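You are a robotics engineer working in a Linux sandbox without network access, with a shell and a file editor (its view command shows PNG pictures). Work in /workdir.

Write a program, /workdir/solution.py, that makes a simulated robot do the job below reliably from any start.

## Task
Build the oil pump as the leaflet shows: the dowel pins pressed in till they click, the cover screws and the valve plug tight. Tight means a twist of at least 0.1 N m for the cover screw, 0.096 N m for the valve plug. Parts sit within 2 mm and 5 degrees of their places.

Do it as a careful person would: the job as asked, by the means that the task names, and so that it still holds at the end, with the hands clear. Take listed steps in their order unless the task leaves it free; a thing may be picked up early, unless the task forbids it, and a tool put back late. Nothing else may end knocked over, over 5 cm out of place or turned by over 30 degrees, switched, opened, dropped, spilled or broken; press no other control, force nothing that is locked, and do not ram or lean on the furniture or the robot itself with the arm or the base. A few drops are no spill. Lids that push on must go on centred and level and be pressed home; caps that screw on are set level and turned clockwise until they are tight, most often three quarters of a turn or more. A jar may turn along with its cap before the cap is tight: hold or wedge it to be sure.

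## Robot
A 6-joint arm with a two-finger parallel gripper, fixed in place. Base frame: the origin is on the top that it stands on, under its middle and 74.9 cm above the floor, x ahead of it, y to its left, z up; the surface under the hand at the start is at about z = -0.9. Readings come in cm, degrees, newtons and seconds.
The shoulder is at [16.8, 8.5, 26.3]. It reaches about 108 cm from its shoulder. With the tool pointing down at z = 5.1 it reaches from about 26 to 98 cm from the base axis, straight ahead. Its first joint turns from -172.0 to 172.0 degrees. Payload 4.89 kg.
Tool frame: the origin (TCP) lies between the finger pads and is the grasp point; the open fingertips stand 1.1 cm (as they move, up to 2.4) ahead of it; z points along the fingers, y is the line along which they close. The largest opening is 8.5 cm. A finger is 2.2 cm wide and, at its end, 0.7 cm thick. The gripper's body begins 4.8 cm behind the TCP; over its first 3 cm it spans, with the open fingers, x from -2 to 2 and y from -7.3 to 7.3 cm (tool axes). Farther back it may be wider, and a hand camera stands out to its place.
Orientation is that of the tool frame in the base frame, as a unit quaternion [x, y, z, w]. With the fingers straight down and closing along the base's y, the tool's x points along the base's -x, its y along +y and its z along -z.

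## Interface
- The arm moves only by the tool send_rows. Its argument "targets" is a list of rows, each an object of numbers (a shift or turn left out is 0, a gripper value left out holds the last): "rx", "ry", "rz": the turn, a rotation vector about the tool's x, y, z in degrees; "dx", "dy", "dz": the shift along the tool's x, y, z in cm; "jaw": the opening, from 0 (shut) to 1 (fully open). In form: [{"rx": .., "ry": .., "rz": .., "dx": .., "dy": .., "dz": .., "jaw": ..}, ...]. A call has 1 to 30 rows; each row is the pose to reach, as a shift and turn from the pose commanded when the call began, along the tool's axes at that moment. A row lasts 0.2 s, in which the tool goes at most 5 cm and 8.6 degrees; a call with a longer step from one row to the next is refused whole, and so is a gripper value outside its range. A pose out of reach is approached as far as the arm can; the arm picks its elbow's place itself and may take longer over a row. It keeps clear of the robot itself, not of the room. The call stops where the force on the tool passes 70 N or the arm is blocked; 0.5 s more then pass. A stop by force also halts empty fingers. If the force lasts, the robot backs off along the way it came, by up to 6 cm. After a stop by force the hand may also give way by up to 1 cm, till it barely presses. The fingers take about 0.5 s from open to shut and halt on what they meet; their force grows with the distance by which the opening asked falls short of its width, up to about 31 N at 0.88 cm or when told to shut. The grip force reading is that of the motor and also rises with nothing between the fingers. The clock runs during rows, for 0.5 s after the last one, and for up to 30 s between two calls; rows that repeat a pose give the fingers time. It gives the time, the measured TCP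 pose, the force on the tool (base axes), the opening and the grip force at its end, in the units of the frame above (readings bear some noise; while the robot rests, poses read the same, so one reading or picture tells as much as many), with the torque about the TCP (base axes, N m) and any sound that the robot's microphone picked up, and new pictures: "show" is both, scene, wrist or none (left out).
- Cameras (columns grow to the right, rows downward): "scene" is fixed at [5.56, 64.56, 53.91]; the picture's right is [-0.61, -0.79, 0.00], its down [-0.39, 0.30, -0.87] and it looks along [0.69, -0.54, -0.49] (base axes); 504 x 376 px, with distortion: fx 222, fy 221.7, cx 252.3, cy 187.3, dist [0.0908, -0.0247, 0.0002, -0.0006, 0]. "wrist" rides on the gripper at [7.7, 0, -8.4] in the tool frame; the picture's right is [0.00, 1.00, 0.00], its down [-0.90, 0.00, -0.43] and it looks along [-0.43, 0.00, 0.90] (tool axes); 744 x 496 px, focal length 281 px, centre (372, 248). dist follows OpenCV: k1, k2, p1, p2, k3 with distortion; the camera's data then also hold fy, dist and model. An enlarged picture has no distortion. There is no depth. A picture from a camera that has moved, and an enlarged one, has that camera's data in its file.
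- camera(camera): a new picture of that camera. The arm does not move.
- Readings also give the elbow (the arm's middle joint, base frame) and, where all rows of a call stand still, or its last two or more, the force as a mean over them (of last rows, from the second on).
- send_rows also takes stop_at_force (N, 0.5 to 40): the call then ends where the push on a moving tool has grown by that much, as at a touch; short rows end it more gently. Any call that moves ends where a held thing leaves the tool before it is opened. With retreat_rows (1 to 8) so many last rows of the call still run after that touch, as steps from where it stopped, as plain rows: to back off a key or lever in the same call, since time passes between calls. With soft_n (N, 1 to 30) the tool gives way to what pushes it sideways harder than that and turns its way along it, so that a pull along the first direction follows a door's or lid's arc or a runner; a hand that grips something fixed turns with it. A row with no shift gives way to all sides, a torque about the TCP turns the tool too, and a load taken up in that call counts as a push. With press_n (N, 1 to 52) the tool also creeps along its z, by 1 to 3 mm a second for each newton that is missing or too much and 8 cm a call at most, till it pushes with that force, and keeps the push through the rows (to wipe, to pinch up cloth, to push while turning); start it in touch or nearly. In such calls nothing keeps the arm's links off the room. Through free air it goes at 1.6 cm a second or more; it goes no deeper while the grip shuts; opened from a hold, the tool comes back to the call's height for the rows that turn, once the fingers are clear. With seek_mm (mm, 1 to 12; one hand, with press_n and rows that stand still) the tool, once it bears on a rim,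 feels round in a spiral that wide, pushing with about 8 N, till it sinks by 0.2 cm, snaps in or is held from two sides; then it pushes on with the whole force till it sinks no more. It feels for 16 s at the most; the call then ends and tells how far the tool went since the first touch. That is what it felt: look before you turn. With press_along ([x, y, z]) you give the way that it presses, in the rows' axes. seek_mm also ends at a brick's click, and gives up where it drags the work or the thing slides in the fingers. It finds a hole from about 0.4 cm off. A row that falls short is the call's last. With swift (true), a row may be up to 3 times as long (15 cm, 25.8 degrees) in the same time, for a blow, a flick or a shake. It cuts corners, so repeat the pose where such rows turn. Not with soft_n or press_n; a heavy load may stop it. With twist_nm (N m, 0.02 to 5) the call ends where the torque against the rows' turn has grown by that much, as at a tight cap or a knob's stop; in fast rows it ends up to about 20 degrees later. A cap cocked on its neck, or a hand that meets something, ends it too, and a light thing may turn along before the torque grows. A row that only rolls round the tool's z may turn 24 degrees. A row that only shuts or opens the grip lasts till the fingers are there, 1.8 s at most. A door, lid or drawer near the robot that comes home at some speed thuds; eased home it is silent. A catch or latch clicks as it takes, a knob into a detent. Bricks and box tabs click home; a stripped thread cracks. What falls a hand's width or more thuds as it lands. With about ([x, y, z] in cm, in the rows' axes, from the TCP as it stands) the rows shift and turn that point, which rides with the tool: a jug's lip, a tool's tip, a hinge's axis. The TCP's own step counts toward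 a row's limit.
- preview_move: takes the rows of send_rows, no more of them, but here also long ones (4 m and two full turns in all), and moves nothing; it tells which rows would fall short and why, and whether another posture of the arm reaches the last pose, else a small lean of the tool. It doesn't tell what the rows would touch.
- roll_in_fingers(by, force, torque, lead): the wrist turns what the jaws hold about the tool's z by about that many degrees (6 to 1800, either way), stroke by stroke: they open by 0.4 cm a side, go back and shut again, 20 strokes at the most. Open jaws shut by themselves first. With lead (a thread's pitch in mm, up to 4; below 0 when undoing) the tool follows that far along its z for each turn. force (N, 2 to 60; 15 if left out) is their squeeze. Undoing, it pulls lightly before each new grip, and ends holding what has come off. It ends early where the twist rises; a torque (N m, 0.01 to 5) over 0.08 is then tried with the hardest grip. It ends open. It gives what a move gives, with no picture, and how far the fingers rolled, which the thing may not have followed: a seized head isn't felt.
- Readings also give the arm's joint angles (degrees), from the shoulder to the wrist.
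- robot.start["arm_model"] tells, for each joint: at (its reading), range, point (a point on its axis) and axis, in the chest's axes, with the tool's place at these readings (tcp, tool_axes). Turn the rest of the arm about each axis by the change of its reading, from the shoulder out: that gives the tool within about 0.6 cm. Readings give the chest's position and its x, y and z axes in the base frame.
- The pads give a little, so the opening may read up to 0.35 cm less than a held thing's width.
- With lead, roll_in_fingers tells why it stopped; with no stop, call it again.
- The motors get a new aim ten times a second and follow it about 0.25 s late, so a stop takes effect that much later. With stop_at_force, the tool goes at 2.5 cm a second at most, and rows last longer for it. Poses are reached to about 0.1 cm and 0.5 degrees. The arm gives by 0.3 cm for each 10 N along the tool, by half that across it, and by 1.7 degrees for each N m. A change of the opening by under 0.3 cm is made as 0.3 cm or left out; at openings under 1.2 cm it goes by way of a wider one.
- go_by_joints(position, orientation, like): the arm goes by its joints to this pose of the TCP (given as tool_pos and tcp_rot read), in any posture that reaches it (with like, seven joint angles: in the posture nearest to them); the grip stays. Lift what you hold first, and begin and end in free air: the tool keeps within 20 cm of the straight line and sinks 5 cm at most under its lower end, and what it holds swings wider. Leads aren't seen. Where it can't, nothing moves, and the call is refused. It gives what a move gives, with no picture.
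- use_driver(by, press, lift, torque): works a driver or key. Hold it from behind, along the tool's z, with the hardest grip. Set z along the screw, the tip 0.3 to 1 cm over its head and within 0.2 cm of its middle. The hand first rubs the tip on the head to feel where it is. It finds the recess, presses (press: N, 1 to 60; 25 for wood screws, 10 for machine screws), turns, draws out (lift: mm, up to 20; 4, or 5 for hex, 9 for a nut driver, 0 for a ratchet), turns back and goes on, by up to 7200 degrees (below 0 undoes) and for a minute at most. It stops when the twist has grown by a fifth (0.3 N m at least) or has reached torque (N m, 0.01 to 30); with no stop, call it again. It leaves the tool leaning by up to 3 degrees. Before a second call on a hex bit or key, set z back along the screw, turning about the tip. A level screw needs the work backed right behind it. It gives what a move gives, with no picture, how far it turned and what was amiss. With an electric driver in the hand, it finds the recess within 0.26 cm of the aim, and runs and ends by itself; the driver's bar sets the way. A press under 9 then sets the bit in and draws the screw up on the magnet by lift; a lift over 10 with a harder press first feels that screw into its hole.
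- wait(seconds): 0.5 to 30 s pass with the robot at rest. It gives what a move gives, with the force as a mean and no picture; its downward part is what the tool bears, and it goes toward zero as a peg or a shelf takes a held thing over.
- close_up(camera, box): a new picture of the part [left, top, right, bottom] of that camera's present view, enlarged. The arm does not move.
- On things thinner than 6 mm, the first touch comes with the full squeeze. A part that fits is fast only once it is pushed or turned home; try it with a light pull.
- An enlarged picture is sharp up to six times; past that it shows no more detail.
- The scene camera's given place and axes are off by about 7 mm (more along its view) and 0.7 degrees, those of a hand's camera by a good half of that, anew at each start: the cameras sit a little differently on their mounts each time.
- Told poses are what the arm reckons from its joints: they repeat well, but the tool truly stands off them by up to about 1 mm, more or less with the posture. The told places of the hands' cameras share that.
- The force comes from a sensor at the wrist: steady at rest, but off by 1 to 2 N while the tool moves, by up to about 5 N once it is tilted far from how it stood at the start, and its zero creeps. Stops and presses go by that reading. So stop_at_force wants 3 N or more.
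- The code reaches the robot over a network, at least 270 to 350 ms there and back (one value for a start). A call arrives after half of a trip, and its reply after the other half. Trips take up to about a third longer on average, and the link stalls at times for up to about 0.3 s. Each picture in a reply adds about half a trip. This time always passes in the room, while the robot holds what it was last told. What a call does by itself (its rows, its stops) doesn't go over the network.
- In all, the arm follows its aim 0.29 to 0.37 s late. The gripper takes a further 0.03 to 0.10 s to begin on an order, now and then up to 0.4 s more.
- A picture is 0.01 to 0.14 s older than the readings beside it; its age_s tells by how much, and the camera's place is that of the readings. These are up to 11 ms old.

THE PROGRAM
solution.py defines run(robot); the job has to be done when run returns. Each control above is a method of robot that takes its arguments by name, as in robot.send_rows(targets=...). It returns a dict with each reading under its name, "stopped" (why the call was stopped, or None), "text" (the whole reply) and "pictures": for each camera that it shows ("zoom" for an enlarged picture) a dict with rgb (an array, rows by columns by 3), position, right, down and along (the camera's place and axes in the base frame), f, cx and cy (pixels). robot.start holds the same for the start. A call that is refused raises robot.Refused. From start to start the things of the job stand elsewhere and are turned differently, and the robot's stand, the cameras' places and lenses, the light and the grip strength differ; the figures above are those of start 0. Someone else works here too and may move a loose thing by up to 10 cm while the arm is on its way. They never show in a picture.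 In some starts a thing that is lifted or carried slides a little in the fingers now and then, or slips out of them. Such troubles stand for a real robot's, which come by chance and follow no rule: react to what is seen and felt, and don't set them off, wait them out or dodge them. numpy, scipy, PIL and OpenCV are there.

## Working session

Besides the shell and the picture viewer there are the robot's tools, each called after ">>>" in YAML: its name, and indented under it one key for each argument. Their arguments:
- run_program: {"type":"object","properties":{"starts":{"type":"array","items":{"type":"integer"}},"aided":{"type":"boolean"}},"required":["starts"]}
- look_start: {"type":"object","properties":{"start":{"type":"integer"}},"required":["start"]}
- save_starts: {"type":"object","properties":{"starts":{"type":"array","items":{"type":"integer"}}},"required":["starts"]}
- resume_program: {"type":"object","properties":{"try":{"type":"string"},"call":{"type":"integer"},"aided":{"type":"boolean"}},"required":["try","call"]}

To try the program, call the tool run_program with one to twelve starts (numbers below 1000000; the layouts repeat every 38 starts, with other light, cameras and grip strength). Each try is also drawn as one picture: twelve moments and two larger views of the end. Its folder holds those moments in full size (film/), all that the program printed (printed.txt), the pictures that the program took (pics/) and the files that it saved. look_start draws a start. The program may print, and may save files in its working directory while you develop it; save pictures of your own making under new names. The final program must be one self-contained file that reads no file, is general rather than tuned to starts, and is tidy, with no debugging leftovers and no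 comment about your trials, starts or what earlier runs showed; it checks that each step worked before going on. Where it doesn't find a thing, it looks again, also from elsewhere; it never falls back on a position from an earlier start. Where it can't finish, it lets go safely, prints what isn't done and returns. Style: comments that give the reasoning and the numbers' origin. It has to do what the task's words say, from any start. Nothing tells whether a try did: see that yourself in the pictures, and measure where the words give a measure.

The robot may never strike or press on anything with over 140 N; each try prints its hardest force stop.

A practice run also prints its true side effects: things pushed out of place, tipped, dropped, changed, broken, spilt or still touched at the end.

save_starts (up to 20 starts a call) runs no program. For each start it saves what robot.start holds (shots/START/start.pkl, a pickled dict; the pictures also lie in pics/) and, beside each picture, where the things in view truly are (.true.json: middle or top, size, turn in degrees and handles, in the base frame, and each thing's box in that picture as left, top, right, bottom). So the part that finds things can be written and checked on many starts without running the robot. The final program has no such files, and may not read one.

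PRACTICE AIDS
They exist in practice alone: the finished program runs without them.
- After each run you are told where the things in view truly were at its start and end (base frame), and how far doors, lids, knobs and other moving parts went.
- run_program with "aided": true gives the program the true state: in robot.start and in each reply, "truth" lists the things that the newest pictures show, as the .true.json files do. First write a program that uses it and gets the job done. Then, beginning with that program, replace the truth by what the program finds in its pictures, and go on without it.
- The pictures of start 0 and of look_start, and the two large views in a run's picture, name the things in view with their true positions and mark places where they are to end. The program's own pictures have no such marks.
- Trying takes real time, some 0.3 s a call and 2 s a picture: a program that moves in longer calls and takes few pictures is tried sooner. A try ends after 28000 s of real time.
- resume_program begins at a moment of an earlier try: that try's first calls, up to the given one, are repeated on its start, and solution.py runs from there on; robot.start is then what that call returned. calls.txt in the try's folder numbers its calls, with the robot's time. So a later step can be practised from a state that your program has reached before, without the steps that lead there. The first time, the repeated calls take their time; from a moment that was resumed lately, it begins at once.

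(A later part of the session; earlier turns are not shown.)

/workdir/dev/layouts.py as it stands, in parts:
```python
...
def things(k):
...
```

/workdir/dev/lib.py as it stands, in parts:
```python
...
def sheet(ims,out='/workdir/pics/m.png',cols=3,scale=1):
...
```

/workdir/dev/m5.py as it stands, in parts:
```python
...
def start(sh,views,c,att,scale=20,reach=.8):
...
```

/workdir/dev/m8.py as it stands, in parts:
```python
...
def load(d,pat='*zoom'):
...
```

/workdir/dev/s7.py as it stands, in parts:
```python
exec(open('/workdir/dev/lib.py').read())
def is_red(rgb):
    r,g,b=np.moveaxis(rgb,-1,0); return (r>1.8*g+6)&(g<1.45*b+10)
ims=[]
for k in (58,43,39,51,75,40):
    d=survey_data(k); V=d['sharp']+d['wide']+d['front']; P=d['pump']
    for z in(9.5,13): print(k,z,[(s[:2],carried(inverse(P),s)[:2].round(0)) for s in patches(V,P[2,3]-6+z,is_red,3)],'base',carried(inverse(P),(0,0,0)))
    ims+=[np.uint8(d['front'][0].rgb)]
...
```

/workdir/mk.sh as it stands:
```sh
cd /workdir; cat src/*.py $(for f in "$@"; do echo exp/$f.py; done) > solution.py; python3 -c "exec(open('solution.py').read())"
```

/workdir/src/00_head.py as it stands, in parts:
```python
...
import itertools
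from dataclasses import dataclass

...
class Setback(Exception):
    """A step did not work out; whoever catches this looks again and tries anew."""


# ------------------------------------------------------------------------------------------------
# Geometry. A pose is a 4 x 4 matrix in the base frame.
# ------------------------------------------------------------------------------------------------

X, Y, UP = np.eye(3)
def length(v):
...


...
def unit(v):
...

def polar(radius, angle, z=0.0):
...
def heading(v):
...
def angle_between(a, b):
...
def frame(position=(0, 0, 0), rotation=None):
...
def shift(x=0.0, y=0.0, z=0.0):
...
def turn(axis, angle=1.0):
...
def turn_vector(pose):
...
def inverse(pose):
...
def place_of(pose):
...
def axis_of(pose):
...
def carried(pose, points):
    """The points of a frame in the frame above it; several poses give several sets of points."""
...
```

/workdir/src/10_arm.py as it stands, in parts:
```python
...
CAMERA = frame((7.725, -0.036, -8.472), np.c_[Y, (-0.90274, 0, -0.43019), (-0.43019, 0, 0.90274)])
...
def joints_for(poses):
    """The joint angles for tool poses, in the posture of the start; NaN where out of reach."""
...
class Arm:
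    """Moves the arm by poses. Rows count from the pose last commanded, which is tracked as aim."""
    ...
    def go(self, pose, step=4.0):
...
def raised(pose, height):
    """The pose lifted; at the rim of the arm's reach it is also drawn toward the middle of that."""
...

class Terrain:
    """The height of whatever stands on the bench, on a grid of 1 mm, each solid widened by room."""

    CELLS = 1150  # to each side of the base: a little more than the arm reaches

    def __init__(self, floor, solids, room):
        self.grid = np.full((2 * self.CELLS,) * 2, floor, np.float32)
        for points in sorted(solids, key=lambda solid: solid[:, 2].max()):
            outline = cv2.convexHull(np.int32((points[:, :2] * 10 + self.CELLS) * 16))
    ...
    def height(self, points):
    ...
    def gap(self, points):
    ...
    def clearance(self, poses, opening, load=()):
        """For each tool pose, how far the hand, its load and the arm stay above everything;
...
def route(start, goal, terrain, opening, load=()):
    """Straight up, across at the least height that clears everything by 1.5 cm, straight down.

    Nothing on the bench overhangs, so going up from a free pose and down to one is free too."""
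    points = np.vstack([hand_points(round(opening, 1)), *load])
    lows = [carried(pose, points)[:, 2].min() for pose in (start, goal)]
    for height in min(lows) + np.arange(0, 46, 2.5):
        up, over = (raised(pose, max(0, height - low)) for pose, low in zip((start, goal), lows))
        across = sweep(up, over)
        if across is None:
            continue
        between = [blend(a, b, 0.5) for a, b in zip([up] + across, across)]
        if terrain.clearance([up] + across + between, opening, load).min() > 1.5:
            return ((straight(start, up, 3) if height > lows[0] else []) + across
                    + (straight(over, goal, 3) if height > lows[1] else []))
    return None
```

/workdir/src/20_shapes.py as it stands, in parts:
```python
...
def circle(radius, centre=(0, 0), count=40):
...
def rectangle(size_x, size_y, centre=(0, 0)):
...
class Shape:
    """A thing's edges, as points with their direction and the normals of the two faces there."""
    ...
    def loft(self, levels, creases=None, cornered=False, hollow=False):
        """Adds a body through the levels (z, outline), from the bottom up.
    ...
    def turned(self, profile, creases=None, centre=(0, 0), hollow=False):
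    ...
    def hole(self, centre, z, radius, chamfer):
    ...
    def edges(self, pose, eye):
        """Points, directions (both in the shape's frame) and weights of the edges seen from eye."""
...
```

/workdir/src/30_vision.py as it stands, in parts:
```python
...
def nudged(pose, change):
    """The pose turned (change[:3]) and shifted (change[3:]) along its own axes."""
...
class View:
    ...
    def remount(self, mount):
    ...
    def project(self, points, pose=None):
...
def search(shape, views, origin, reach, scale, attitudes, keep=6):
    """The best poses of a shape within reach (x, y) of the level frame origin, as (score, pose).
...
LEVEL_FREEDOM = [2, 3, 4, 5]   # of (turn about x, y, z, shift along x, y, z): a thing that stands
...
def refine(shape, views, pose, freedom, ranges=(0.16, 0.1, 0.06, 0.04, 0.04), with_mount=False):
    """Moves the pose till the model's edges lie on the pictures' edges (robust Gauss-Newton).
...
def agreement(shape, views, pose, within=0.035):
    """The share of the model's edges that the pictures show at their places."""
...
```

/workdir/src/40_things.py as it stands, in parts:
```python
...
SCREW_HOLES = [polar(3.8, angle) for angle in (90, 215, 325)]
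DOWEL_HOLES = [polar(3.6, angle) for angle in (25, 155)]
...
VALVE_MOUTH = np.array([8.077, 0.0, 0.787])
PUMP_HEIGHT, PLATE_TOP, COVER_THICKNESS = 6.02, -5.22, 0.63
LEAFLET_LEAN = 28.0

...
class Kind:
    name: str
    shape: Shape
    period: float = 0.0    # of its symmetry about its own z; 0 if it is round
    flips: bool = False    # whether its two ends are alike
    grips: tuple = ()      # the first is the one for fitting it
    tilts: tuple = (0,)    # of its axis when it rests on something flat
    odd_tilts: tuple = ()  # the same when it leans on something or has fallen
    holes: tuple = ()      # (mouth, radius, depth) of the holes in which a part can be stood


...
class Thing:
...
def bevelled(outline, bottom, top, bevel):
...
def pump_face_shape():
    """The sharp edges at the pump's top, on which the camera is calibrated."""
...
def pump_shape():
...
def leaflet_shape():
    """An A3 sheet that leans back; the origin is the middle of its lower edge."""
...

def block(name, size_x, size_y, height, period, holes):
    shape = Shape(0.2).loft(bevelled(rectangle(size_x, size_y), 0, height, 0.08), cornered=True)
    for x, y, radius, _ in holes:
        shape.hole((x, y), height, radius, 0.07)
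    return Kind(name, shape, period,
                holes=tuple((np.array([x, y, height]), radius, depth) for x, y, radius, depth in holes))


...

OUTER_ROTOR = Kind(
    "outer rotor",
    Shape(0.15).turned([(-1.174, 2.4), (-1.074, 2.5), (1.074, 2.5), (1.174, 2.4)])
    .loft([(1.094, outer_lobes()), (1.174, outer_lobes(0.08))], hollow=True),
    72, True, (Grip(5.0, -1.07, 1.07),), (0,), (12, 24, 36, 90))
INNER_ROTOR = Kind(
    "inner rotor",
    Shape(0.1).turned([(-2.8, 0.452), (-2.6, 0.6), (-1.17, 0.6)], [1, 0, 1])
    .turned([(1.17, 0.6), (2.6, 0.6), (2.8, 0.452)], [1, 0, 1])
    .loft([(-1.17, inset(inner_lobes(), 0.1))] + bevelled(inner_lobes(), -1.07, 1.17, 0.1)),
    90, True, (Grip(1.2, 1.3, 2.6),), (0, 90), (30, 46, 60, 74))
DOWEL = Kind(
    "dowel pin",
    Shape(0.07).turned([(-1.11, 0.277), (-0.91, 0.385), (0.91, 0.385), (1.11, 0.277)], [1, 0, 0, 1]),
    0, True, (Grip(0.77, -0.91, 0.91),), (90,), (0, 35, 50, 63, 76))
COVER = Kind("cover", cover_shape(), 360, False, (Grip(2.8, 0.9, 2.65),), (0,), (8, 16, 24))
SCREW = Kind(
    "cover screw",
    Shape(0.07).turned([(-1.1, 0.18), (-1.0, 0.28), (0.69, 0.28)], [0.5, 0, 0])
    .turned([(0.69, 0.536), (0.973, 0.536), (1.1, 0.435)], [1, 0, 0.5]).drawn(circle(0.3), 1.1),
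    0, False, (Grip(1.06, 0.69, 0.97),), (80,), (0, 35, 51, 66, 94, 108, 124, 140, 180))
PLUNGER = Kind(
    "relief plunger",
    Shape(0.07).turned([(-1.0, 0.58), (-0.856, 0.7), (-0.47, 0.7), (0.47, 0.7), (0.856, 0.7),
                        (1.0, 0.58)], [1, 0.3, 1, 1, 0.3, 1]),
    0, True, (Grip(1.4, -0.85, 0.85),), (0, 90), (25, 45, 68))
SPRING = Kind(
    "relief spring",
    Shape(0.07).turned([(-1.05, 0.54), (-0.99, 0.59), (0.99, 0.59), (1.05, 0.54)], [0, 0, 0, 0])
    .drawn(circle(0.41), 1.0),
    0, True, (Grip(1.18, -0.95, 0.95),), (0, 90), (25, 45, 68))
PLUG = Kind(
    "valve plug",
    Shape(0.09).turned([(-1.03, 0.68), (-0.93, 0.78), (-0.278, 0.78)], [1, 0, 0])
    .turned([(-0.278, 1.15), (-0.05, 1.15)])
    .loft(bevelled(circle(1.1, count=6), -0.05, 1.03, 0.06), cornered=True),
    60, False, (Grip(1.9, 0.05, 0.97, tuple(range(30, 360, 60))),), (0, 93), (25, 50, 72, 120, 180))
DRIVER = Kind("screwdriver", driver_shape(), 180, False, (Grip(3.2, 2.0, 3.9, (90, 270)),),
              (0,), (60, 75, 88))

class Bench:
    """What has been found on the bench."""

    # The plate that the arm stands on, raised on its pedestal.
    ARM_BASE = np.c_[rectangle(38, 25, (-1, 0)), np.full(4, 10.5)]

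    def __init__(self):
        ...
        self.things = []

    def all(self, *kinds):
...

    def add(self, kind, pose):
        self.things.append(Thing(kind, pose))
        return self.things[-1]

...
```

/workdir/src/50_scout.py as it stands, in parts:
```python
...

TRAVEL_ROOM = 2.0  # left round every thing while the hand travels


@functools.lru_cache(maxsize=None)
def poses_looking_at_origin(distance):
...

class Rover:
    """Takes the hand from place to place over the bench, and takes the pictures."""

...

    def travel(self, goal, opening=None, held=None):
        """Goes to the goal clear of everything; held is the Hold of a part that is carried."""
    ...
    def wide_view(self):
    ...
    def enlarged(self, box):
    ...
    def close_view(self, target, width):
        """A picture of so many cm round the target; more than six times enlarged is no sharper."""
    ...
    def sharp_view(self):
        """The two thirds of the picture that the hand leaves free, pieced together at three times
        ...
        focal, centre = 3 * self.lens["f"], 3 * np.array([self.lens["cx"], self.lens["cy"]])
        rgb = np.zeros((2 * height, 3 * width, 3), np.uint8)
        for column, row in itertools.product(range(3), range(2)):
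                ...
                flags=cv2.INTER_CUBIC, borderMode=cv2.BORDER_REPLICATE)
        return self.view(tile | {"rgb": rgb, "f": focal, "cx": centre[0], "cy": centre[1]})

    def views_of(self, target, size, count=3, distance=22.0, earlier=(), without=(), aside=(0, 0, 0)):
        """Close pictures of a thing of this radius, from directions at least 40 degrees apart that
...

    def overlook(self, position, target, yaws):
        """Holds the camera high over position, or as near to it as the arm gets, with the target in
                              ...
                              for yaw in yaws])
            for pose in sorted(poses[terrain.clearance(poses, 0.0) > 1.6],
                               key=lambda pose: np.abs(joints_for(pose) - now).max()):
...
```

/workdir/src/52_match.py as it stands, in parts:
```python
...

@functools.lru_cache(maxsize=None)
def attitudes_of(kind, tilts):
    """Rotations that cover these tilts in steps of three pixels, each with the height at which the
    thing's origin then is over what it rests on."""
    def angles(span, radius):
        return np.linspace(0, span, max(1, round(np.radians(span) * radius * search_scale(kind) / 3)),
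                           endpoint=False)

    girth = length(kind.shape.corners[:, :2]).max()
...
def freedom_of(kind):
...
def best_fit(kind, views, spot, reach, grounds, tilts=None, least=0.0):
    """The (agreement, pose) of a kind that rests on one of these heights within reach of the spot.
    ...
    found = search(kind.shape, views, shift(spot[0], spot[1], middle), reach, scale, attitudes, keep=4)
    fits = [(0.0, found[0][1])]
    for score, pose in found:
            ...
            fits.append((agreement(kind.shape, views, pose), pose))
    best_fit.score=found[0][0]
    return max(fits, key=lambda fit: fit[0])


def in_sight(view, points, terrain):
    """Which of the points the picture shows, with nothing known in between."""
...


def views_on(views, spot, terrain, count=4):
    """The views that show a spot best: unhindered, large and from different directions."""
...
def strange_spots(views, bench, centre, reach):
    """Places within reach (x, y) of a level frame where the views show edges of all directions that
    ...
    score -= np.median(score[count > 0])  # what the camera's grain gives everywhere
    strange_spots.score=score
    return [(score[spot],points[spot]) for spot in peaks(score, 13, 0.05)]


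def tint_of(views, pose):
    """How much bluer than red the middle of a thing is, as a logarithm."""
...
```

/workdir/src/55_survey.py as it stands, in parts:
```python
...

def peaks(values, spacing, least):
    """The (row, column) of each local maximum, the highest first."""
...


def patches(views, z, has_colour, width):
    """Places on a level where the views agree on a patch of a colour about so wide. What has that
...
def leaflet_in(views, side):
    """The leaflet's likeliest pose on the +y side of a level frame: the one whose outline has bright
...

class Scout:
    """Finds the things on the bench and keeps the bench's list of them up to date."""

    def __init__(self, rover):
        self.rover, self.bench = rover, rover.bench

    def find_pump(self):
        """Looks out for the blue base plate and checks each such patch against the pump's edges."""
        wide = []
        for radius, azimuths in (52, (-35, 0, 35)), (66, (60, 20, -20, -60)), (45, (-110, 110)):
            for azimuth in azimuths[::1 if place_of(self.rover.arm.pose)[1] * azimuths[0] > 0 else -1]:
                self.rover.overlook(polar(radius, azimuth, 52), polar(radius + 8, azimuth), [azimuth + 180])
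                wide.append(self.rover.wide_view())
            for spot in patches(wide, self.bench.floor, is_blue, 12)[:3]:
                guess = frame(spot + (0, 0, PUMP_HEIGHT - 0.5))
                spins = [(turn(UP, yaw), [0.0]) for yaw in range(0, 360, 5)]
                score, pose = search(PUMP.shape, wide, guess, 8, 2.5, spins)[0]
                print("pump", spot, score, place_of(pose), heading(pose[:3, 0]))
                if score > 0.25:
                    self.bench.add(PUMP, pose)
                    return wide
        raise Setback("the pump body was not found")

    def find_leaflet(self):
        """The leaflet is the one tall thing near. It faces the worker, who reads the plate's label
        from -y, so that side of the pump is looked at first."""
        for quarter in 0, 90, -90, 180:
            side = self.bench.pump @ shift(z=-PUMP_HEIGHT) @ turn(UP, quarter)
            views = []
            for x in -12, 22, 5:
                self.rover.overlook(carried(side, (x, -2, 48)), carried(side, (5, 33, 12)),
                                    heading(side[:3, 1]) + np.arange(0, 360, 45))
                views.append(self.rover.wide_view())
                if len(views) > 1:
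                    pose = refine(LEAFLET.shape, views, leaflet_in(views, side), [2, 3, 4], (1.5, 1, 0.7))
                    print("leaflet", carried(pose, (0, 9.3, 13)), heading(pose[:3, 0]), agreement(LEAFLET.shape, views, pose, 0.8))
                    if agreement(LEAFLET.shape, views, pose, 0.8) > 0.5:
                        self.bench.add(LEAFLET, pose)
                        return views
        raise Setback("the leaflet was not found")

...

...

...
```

View /workdir/pics/m.png

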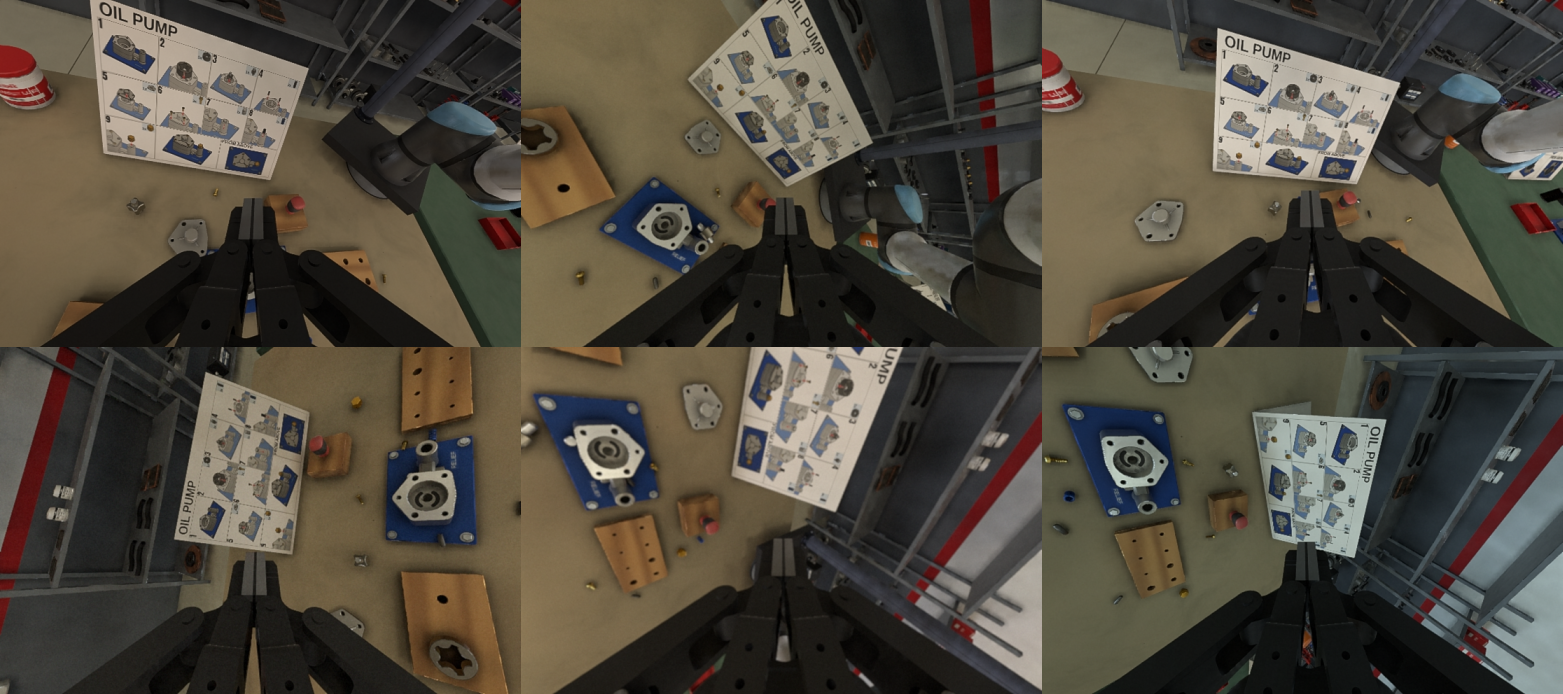

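```bash
cd /workdir && cat > dev/s8.py <<'E'
exec(open('/workdir/dev/lib.py').read())
sys.path.insert(0,'/workdir/dev'); from layouts import things
out=[]
for k in range(38):
    s=pickle.load(open(f'shots/{k}/start.pkl','rb')); T=things(k)
    c=np.mean([t['centre'] for t in T if t['name']!='leaflet'],0)
    out.append(f"{k}:tcp({length(np.array(s['tool_pos'][:2])):.0f},{heading(s['tool_pos']):.0f}°,z{s['tool_pos'][2]:.0f}) work({length(c[:2]):.0f},{heading(c):.0f}°)")
print('; '.join(out))
sheet([cv2.imread(f'/workdir/shots/{k}/pics/000_scene.png')[...,::-1] for k in (0,1,2,3,5,6)],cols=3)
E
python3 dev/s8.py
```

```text
0:tcp(44,-28°,z34) work(45,2°); 1:tcp(58,28°,z27) work(51,-7°); 2:tcp(63,-37°,z26) work(64,-15°); 3:tcp(60,-45°,z34) work(69,-31°); 4:tcp(49,21°,z33) work(52,-5°); 5:tcp(61,-45°,z26) work(57,-7°); 6:tcp(59,-1°,z28) work(65,-20°); 7:tcp(46,-44°,z34) work(61,-12°); 8:tcp(49,-20°,z35) work(59,-6°); 9:tcp(54,-22°,z30) work(58,-45°); 10:tcp(50,-37°,z27) work(60,2°); 11:tcp(53,-42°,z33) work(61,-40°); 12:tcp(50,-11°,z32) work(62,-47°); 13:tcp(50,-40°,z35) work(51,-31°); 14:tcp(52,-48°,z37) work(60,-43°); 15:tcp(51,36°,z31) work(57,-6°); 16:tcp(49,-52°,z34) work(61,-30°); 17:tcp(58,11°,z26) work(56,-7°); 18:tcp(46,23°,z32) work(49,9°); 19:tcp(60,3°,z37) work(65,-28°); 20:tcp(43,-5°,z35) work(58,-7°); 21:tcp(56,-9°,z30) work(59,-7°); 22:tcp(63,-61°,z36) work(54,-36°); 23:tcp(48,-29°,z28) work(58,-3°); 24:tcp(62,-20°,z31) work(58,0°); 25:tcp(57,25°,z27) work(60,-2°); 26:tcp(45,-33°,z36) work(63,-54°); 27:tcp(60,-76°,z29) work(60,-56°); 28:tcp(49,-39°,z26) work(55,-22°); 29:tcp(53,-52°,z27) work(62,-45°); 30:tcp(44,33°,z29) work(53,6°); 31:tcp(57,-5°,z26) work(57,5°); 32:tcp(58,-70°,z31) work(50,-40°); 33:tcp(63,78°,z29) work(66,45°); 34:tcp(46,40°,z35) work(56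,50°); 35:tcp(56,-39°,z27) work(53,5°); 36:tcp(55,13°,z33) work(60,-3°); 37:tcp(45,-59°,z29) work(58,-44°)
```

View /workdir/pics/m.png

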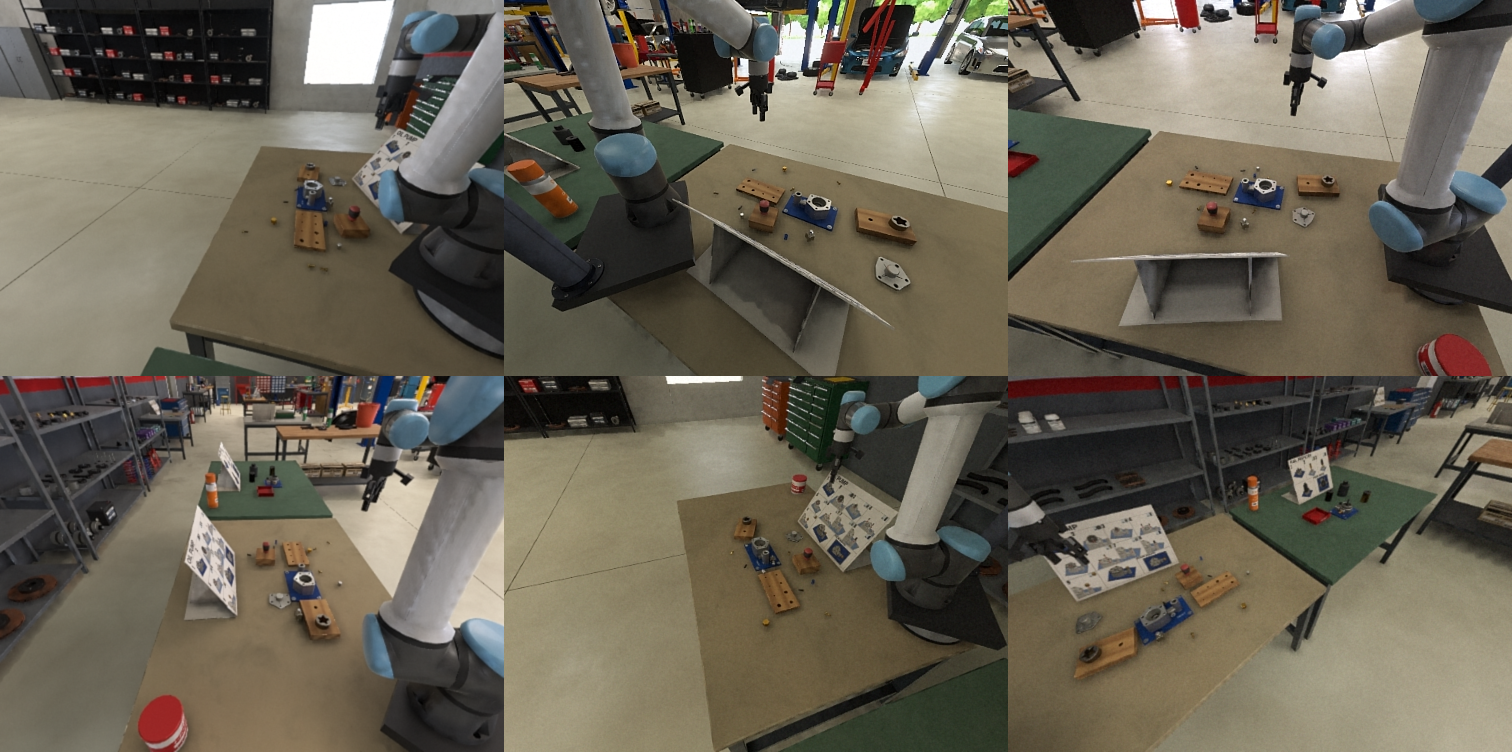

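```bash
cd /workdir && python3 - <<'E'
import re
def sub(f,a,b):
    s=open(f).read(); assert s.count(a)==1,(f,a,s.count(a)); open(f,'w').write(s.replace(a,b))
f='src/50_scout.py'
s=open(f).read()
a=s.index('@functools.lru_cache'); b=s.index('class Rover')
s=s[:a]+'''@functools.lru_cache(maxsize=None)
def cameras_round_origin(distance):
    sights = [(0, 0)] + list(itertools.product(range(0, 360, 30), (14, 28, 40)))
    return np.array([turn(UP, azimuth) @ turn(Y, zenith) @ shift(z=distance) @ turn(X, 180)
                     @ turn(UP, roll) for azimuth, zenith in sights for roll in range(0, 360, 30)])


'''+s[b:]
a=s.index('    def views_of'); b=s.index('    def overlook')
s=s[:a]+'''    def views_of(self, target, size, count=3, distance=22.0, earlier=(), without=(), aside=0.0):
        """Pictures of a thing of this radius from directions that nothing blocks, 40 degrees apart
        if that can be had. The camera aims low, so that the thing shows above the fingertips; with
        aside it also aims so many degrees to one side, and takes a new roll."""
        cameras = np.vstack([cameras_round_origin(distance + more) for more in (0, 4, 10)])
        poses = (frame(target) @ cameras @ turn(X, -min(heading((distance, size)), 16))
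                 @ turn(Y, aside) @ inverse(CAMERA))
        poses = poses[axis_of(poses)[:, 2] < -0.6]
        poses = poses[self.bench.terrain(TRAVEL_ROOM).clearance(poses, 0.0) > TRAVEL_HEIGHT]
        eyes = place_of(poses @ CAMERA)
        sights = unit(eyes - target)
        spots = target + np.c_[circle(min(size, 0.7), count=6), np.full(6, 0.15)]
        rays = spots[:, None] + sights[:, None, None] * np.geomspace(0.3, distance, 30)[:, None]
        hidden = (self.bench.terrain(0, without).gap(rays) < 0).mean(1)
        drawback = 500 * hidden + 12 * length(eyes - target)  # costs count as degrees of joint travel
        views = list(earlier)
        for _ in range(min(count + 12, len(poses))):
            steps = np.abs(joints_for(poses) - np.nan_to_num(joints_for(self.arm.aim)))
            cost = drawback + (steps * (2, 2, 1.5, 1, 1, 1)).max(1)
            for view in views:
                spread = np.degrees(np.arccos(np.clip(sights @ unit(view.eye - target), -1, 1)))
                cost += 8 * np.maximum(40 - spread, 0)
                if aside:
                    cost += 150 * (poses[:, :3, 1] @ view.pose[:3, 0])
            drawback[cost.argmin()] = np.inf
            try:
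                self.travel(poses[cost.argmin()], 0.0)
            except Setback:
                continue
            views.append(self.close_view(target, 3 * size + 3))
            if len(views) == len(earlier) + count:
                break
        if len(views) == len(earlier):
            raise Setback("the camera cannot be brought near")
        return views

'''+s[b:]
s=s.replace('terrain.clearance(poses, 0.0) > 1.6','terrain.clearance(poses, 0.0) > TRAVEL_HEIGHT')
s=s.replace('TRAVEL_ROOM = 2.0  # left round every thing while the hand travels\n\n\n','')
a=s.index('        rgb = np.zeros((2 * height'); b=s.index('        return self.view(tile |')
s=s[:a]+'''        rgb = np.zeros((2 * height, 3 * width, 3), np.float32)
        for left, top in itertools.product((0, width, 2 * width), (0, height)):
            corner = np.array([left, top])
            tile = self.enlarged(np.r_[np.floor(corner / 3), np.ceil((corner + (width, height)) / 3)])
            scale = focal / tile["f"]
            offset = centre - corner - 0.5 - scale * (np.array([tile["cx"], tile["cy"]]) - 0.5)
            piece = cv2.warpAffine(np.float32(tile["rgb"]), np.c_[scale * np.eye(2), offset],
                                   (width, height), borderMode=cv2.BORDER_REPLICATE)
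            if left or top:  # each piece is exposed by itself, so it is matched to its neighbour
                seam = (rgb[top - 1, left:left + width], piece[0]) if top else (
                    rgb[:height, left - 1], piece[:, 0])
                piece *= np.median((seam[0] + 1) / (seam[1] + 1))
            rgb[top:top + height, left:left + width] = piece
'''+s[b:]
open(f,'w').write(s)
sub('src/10_arm.py','class Terrain:','''TRAVEL_ROOM, TRAVEL_HEIGHT = 2.0, 1.6  # left round and over every thing while the hand travels


class Terrain:''')
sub('src/10_arm.py','clears everything by 1.5 cm, straight','clears everything, straight')
sub('src/10_arm.py','.min() > 1.5:','.min() > TRAVEL_HEIGHT - 0.2:')

f='src/40_things.py'
sub(f,'''    holes: tuple = ()      # (mouth, radius, depth) of the holes in which a part can be stood
''','''    tints: tuple = (-9, 9)  # the range of log(blue / red) in its colour, against the bench's
''')
s=open(f).read()
a=s.index('def block('); b=s.index('OUTER_ROTOR = ')
s=s[:a]+'''def block_shape(size_x, size_y, height, holes):
    shape = Shape(0.2).loft(bevelled(rectangle(size_x, size_y), 0, height, 0.08), cornered=True)
    for x, y, radius in holes:
        shape.hole((x, y), height, radius, 0.07)
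    return shape


PUMP_FACE = pump_face_shape()
PUMP = Kind("pump body", pump_shape(), 360)
LEAFLET = Kind("leaflet", leaflet_shape(), 360)
TUB = Kind("grease tub", Shape(1.0).turned([(0, 9), (13, 9)]))
STAND = Kind("screwdriver stand", block_shape(9, 9, STAND_HEIGHT, [(0, 0, 0.37)]), 90)
ROTOR_BLOCK = Kind("rotor block", block_shape(16, 10, 2.88, [(4, 0, 0.637)]), 360)
SCREW_BLOCK = Kind("screw block", block_shape(20, 10, 1.7, [
    (-7.5, 2.5, 0.424), (-2.5, 2.5, 0.424), (2.5, 2.5, 0.73), (7.5, 2.5, 0.626),
    (-7.5, -2.5, 0.3), (-2.5, -2.5, 0.3), (2.5, -2.5, 0.3), (7.5, -2.5, 0.765)]), 360)

STEEL, BRASS, BLUE = (-0.15, 0.55), (-9, -0.2), (0.8, 9)
'''+s[b:]
s=s.replace('LEAFLET_LEAN = 28.0','STAND_HEIGHT, STAND_DEPTH, DRIVER_TIP = 4.2, 3.31, 4.75\nLEAFLET_LEAN = 28.0')
s=s.replace('(30, 46, 60, 74))','(30, 46, 60, 74), STEEL)').replace('(0, 35, 50, 63, 76))','(0, 35, 50, 63, 76), STEEL)').replace('124, 140, 180))','124, 140, 180), BRASS)')
s=s.replace('0.85),), (0, 90), (25, 45, 68))','0.85),), (0, 90), (25, 45, 68), STEEL)').replace('0.95),), (0, 90), (25, 45, 68))','0.95),), (0, 90), (25, 45, 68), BLUE)').replace(' (0, 93), (25, 50, 72, 120, 180))','\n    (0, 93), (25, 50, 72, 120, 180), BRASS)')
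s=s.replace('''

class Bench:''','''
PARTS = {OUTER_ROTOR: 1, INNER_ROTOR: 1, DOWEL: 2, COVER: 1, SCREW: 3, PLUNGER: 1, SPRING: 1, PLUG: 1}


class Bench:''')
open(f,'w').write(s)

f='src/52_match.py'
sub(f,'    best_fit.score=found[0][0]\n','')
sub(f,'    strange_spots.score=score\n','')
sub(f,'[(score[spot],points[spot]) for','[points[spot] for')
sub(f,'''    fits = [(0.0, found[0][1])]''','''    fits = [(0.0, found[0][1])]''')

f='src/55_survey.py'
s=open(f).read()
s=s.replace('''def peaks(''','''def is_red(rgb):
    red, green, blue = np.moveaxis(rgb, -1, 0)
    return (red > 1.7 * green + 6) & (green < 1.45 * blue + 10)


def peaks(''')
a=s.index('class Scout')
s=s[:a]+'''class Scout:
    """Finds the things on the bench and keeps the bench's list of them up to date."""

    # Close pictures show about 0.6 to 0.9 of a true thing's edges, and up to 0.4 of a wrong one's.
    SURE, LIKELY = 0.55, 0.42

    def __init__(self, rover):
        self.rover, self.bench = rover, rover.bench
        self.bench_tint = 0.0

    @property
    def work_area(self):
        return self.bench.pump @ shift(5, 0, -PUMP_HEIGHT)

    def survey(self):
        """Works its way down: each step finds the things that the next must keep clear of."""
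        views = self.find_pump() + self.find_leaflet()
        self.bench.unseen = 11.0  # the screwdriver in its stand
        self.calibrate()
        sharp = self.overview(1)
        red, _, blue = np.median([view.rgb[::20, ::20] for view in sharp], (0, 1, 2)) + 5
        self.bench_tint = np.log(blue / red)
        self.find_fixtures(sharp, views)
        self.bench.unseen = 7.0  # the inner rotor on end
        self.sort_out(sharp, self.work_area, (55, 36))
        self.bench.unseen = 0.0

    def find_pump(self):
        """Looks out for the blue base plate and checks each such patch against the pump's edges."""
        wide, ahead = [], heading(place_of(self.rover.arm.pose))
        for radius, azimuths in (52, (0, -25, 25)), (66, (55, 18, -18, -55)), (45, (-100, 100)):
            for azimuth in np.add(ahead, azimuths):
                with suppress(Setback):
                    self.rover.overlook(polar(radius, azimuth, 52), polar(radius + 8, azimuth),
                                        [azimuth + 180])
                    wide.append(self.rover.wide_view())
            for spot in patches(wide, self.bench.floor, is_blue, 12)[:3]:
                with suppress(Setback):
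                    guess = frame(spot + (0, 0, PUMP_HEIGHT - 0.5))
                    views = self.rover.views_of(spot, 12, 2, 48.0)
                    spins = [(turn(UP, yaw), [0.0]) for yaw in range(0, 360, 4)]
                    score, pose = search(PUMP.shape, views, guess, 8, 2.5, spins)[0]
                    if score > 0.3:
                        self.bench.add(PUMP, pose)
                        return wide
        raise Setback("the pump body was not found")

    def find_leaflet(self):
        """The leaflet is the one tall thing near. It faces the worker, who reads the plate's label
        from -y, so the other side of the pump is looked at first."""
        for quarter in 0, 90, -90, 180:
            side = self.bench.pump @ shift(z=-PUMP_HEIGHT) @ turn(UP, quarter)
            views = []
            for x in -12, 22, 5:
                with suppress(Setback):
                    self.rover.overlook(carried(side, (x, -2, 48)), carried(side, (5, 33, 12)),
                                        heading(side[:3, 1]) + np.arange(0, 360, 45))
                    views.append(self.rover.wide_view())
                if len(views) > 1:
                    pose = refine(LEAFLET.shape, views, leaflet_in(views, side), [2, 3, 4], (1.5, 1, 0.7))
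                    if agreement(LEAFLET.shape, views, pose, 0.8) > 0.5:
                        self.bench.add(LEAFLET, pose)
                        return views
        raise Setback("the leaflet was not found")

    def calibrate(self):
        """Fits the camera's mount and the pump's pose together, to pictures that differ in
        direction, distance and roll and that have the pump off their middle."""
        pump, = self.bench.all(PUMP)
        views = []
        for distance, aside in (20.0, 22), (26.0, -22), (18.0, 3), (22.0, -12), (18.0, 12), (24.0, -3):
            views = self.rover.views_of(carried(pump.pose, (2.5, 0, 0.8)), 6, 1, distance, views,
                                        aside=aside)
        spins = [(turn(UP, yaw), [0.0]) for yaw in np.arange(-6, 6.1, 1.5)]
        apparent = [search(PUMP_FACE, [view], pump.pose, 2.5, 10, spins)[0][1] for view in views]
        apparent = [refine(PUMP_FACE, [view], pose, LEVEL_FREEDOM, (0.3, 0.2, 0.12))
                    for view, pose in zip(views, apparent)]
        marks = np.array(SCREW_HOLES + DOWEL_HOLES + [VALVE_MOUTH])

        def misses(change):
            pose = nudged(pump.pose, np.r_[0, 0, change[6:]])
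            return np.r_[np.ravel([view.project(carried(pose, marks), nudged(view.pose, change))
                                   - view.project(carried(seen, marks))
                                   for view, seen in zip(views, apparent)]), 3 * change[:6]]

        change = least_squares(misses, np.zeros(10), loss="soft_l1", f_scale=2).x
        for view in views:
            view.remount(nudged(self.rover.mount, change))
        pose = refine(PUMP_FACE, views, nudged(pump.pose, np.r_[0, 0, change[6:]]), LEVEL_FREEDOM,
                      (0.1, 0.06, 0.05, 0.04, 0.04, 0.04), with_mount=True)
        if agreement(PUMP_FACE, views, pose) < self.LIKELY:
            raise Setback("the pump's edges do not agree between the pictures")
        pump.pose, self.rover.mount = pose, np.linalg.inv(views[0].told) @ views[0].pose
        self.bench.floor = place_of(pose)[2] - PUMP_HEIGHT

    def overview(self, spread):
        """Six sharp pictures from round the work area, so that every nook shows in some of them."""
        area, views = self.work_area, []
        for x, y in spread * np.array([(-27, -10), (-27, 12), (0, 12), (27, 12), (27, -10), (0, -14)]):
            with suppress(Setback):
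                self.rover.overlook(carried(area, (x, y, 44)), carried(area, (0.7 * x, y * (1 - 1 / spread), 0)),
                                    heading(area[:3, 1]) + np.array([0, 180]))
                views.append(self.rover.sharp_view())
        return views

    def find_fixtures(self, views, wide):
        floor = self.bench.floor
        for kind in ROTOR_BLOCK, SCREW_BLOCK:
            spins = [(turn(UP, yaw), [0.0]) for yaw in range(0, 180, 5)]
            _, rough = search(kind.shape, views, self.work_area, (45, 25), 2, spins)[0]
            self.bench.add(kind, best_fit(kind, views, place_of(rough), 3, [floor])[1])
        self.find_stand(views)
        for spot in patches(views + wide, floor + 11.5, is_red, 12):  # the tub's red lid
            if all(length((spot - place_of(thing.pose))[:2]) > 15 for thing in self.bench.things):
                self.bench.add(TUB, shift(spot[0], spot[1], floor))

    def find_stand(self, views):
        """The screwdriver's red cap, 9.5 cm up, tells where it and its stand are."""
        floor = self.bench.floor
        fits = [best_fit(STAND, views, spot, 3, [floor])
                for spot in patches(views, floor + 9.5, is_red, 3)[:8]]
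        if not fits:
            raise Setback("the screwdriver was not found")
        stand = max(fits, key=lambda fit: fit[0])[1]
        _, driver = best_fit(DRIVER, views, place_of(stand), 1, [floor + STAND_HEIGHT - STAND_DEPTH])
        self.bench.add(STAND, stand)
        self.bench.add(DRIVER, driver)

    def missing(self):
        return [kind for kind, count in PARTS.items() if len(self.bench.all(kind)) < count]

    def recognise(self, kinds, views, spot, reach, terrain, odd=False):
        """The (merit, kind, pose) that fits best near the spot, going by edges and by colour."""
        grounds = terrain.height(spot + np.c_[np.vstack([circle(0.5), circle(1.3)]), np.zeros(80)])
        grounds = np.unique(grounds[grounds <= max(spot[2], grounds.min())].round(1))
        fits = []
        for kind in kinds:
            tilts = kind.odd_tilts if odd else kind.tilts
            merit, pose = best_fit(kind, views, spot, reach or kind.shape.size + 0.2, grounds, tilts, 0.25)
            tint = tint_of(views, pose) - self.bench_tint
            off_colour = max(kind.tints[0] - tint, tint - kind.tints[1], 0)
            fits.append((merit * np.exp(-(off_colour / 0.3) ** 2) * rests_on(terrain, kind, pose), kind, pose))
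        return max(fits, key=lambda fit: fit[0])

    def sort_out(self, views, centre, reach):
        """Takes a close look at whatever the views show that may be a missing part."""
        def known(spot, things):
            return any(length((spot - place_of(thing.pose))[:2]) < thing.kind.shape.size
                       for thing in things if thing.kind.grips and not thing.fitted)

        terrain, guesses = self.bench.terrain(0), {}
        for spot in strange_spots(views, self.bench, centre, reach)[:40]:
            best = views_on(views, spot, terrain)
            if len(best) > 1 and not known(spot, [guess for guess in guesses if guesses[guess] > self.LIKELY]):
                merit, kind, pose = self.recognise(self.missing(), best, spot, None, terrain)
                guesses[Thing(kind, pose) if merit > 0.25 else Thing(INNER_ROTOR, frame(spot))] = merit
        misses = 0
        for guess in sorted(guesses, key=guesses.get, reverse=True):
            spot = place_of(guess.pose)
            if self.missing() and misses < 6 and not known(spot, self.bench.things):
                with suppress(Setback):
                    misses += not self.examine(spot, guess.kind.shape.size)

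    def examine(self, spot, size):
        views, terrain = self.rover.views_of(spot, size + 0.5), self.bench.terrain(0)
        fits = [self.recognise(self.missing(), views, spot, None, terrain)]
        if fits[0][0] < self.SURE:
            fits.append(self.recognise(self.missing(), views, spot, None, terrain, odd=True))
        merit, kind, pose = max(fits, key=lambda fit: fit[0])
        return merit > self.LIKELY and self.bench.add(kind, pose)

    def find(self, kind, near=None):
        """A loose part of the kind. If none is known, looks round the place where it was last,
        then over the whole bench, and behind the things that may hide it."""
        def look_round(spot):
            self.sort_out(self.rover.views_of(spot, 11, 5, 30.0), frame(spot), (16, 16))

        def look_over(spread):
            self.sort_out(self.overview(spread), self.work_area, (55 * spread, 36 * spread))

        looks = [(look_round, near), (look_round, carried(self.bench.pump, (2.5, 0, -3))), (look_over, 1),
                 *((look_round, place_of(thing.pose)) for thing in self.bench.all(STAND, ROTOR_BLOCK)),
                 (look_over, 1.4)]
        for look, where in looks:
            if where is not None and not self.bench.loose(kind):
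                with suppress(Setback):
                    look(where)
        if not self.bench.loose(kind):
            raise Lost(f"no {kind.name} was found")
        return self.bench.loose(kind)[0]

    def locate(self, thing):
        """Measures a thing's pose from close by; false if it is no longer there."""
        kind, spot = thing.kind, place_of(thing.pose)
        views = self.rover.views_of(spot, kind.shape.size + 0.5, without=[thing])
        terrain = self.bench.terrain(0, [thing])
        pose = refine(kind.shape, views, thing.pose, freedom_of(kind))
        fits = [(agreement(kind.shape, views, pose), kind, pose)]
        fits += [self.recognise([kind], views, spot, 2.0, terrain, odd) for odd in (False, True)]
        merit, _, pose = max(fits, key=lambda fit: fit[0])
        if merit > self.LIKELY:
            thing.pose = pose
        return merit > self.LIKELY


'''
open(f,'w').write(s)
sub('src/00_head.py','from dataclasses','from contextlib import suppress\nfrom dataclasses')
sub('src/00_head.py','''tries anew."""
''','''tries anew."""


class Lost(Exception):
    """The job cannot be finished."""
''')
sub('src/40_things.py','''    def add(self''','''    def loose(self, kind):
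        return [thing for thing in self.all(kind) if not thing.fitted]

    def add(self''')
sub('src/52_match.py','def in_sight(','''def rests_on(terrain, kind, pose):
    """Whether a pose is possible: neither sunk into what is there nor hovering over it."""
    corners = carried(pose, kind.shape.corners)
    gaps = corners[:, 2] - terrain.height(corners)
    return np.percentile(gaps, 15) > -0.35 and gaps.min() < 0.6


def in_sight(''')
E
cat > dev/ed.py <<'E'
def sub(f,a,b):
    f='/workdir/src/'+f if '/' not in f else f
    s=open(f).read(); assert s.count(a)==1,(f,a,s.count(a)); open(f,'w').write(s.replace(a,b))
def between(f,a,b,new):
    f='/workdir/src/'+f if '/' not in f else f
    s=open(f).read(); i=s.index(a); j=s.index(b,i) if b else len(s); open(f,'w').write(s[:i]+new+s[j:])
E
cat > exp/dbg.py <<'E'

import pickle,time,os
np.set_printoptions(precision=2,suppress=True,linewidth=170,legacy='1.25')
LOG=open('log.txt','a'); G={}
def log(*a):
    arm=G.get('arm'); print(f"[{G.get('n',0)} {arm.reply['time'] if arm else 0:.0f}]",*a,file=LOG,flush=True)
def rel(p):
    try: q=inverse(G['bench'].pump)@p
    except Exception: q=p
    return f"{place_of(q)} t{angle_between(axis_of(q),UP):.1f} h{heading(axis_of(q)):.0f} y{heading(q[:3,0]):.1f}"
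def pack(v): return dict(rgb=cv2.imencode('.jpg',np.uint8(v.rgb.clip(0,255)),[1,96,cv2.IMWRITE_JPEG_SAMPLING_FACTOR,cv2.IMWRITE_JPEG_SAMPLING_FACTOR_444])[1],told=v.told,focal=v.focal,centre=v.centre,usable=cv2.imencode('.png',v.usable)[1],mount=np.linalg.inv(v.told)@v.pose)
def state():
    b=G['bench']; return dict(things=[(t.kind.name,t.pose,t.fitted) for t in b.things],floor=b.floor,unseen=b.unseen,mount=G['rover'].mount,tint=G['scout'].bench_tint,n=G.get('n',0))
def dump(name,**d):
    os.makedirs('d',exist_ok=True)
    pickle.dump(state()|{k:([pack(x) for x in v] if isinstance(v,list) and v and isinstance(v[0],View) else v) for k,v in d.items()},open(f"d/{G.get('n',0):04d}_{name}.pkl",'wb'))
def wrapm(cls,name):
    def deco(f):
        old=getattr(cls,name); setattr(cls,name,lambda s,*a,**k:f(old,s,*a,**k))
    return deco
class Counted:
    def __init__(s,r): s.r=r; s.start=r.start; s.Refused=r.Refused
    def __getattr__(s,n):
        def f(**k):
            G['n']=G.get('n',0)+1; return getattr(s.r,n)(**k)
        return f
@wrapm(Arm,'__init__')
def _(old,s,robot): old(s,Counted(robot)); G['arm']=s
@wrapm(Scout,'__init__')
def _(old,s,rover): old(s,rover); G.update(scout=s,rover=rover,bench=rover.bench)
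@wrapm(Scout,'calibrate')
def _(old,s):
    p=s.bench.pump; old(s); log('calibrated',place_of(s.bench.pump),'first',rel(p),place_of(s.rover.mount),turn_vector(s.rover.mount),np.array([agreement(PUMP_FACE,[v],s.bench.pump) for v in G['views']]))
@wrapm(Rover,'views_of')
def _(old,s,*a,**k): G['views']=old(s,*a,**k); return G['views']
@wrapm(Scout,'sort_out')
def _(old,s,views,centre,reach):
    log('sort_out',reach,[k.name for k in s.missing()]); dump('sort',views=views,centre=centre,reach=reach); old(s,views,centre,reach); log('  still missing',[k.name for k in s.missing()]); dump('sorted')
@wrapm(Scout,'recognise')
def _(old,s,*a,**k): r=old(s,*a,**k); G.setdefault('rec',[]).append(r); return r
@wrapm(Scout,'examine')
def _(old,s,spot,size):
    G['rec']=[]; st=state(); r=old(s,spot,size); dump('examine',views=G['views'],spot=spot,before=st)
    log(' examine',carried(inverse(s.bench.pump),spot).round(1),[(round(m,2),k.name) for m,k,p in G['rec']],rel(r.pose) if r else 'NOTHING'); return r
E
cat > exp/c2.py <<'E'
def run(robot):
    arm=Arm(robot); bench=Bench(); rover=Rover(arm,bench); sc=Scout(rover)
    arm.go(raised(arm.aim,max(1,38-arm.pose[2,3])))
    sc.survey(); log('cpu',time.process_time())
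E
bash mk.sh dbg c2; df -h /workdir | tail -1
```

```text
/dev/vda        252G  2.8G   79G   4% /
```

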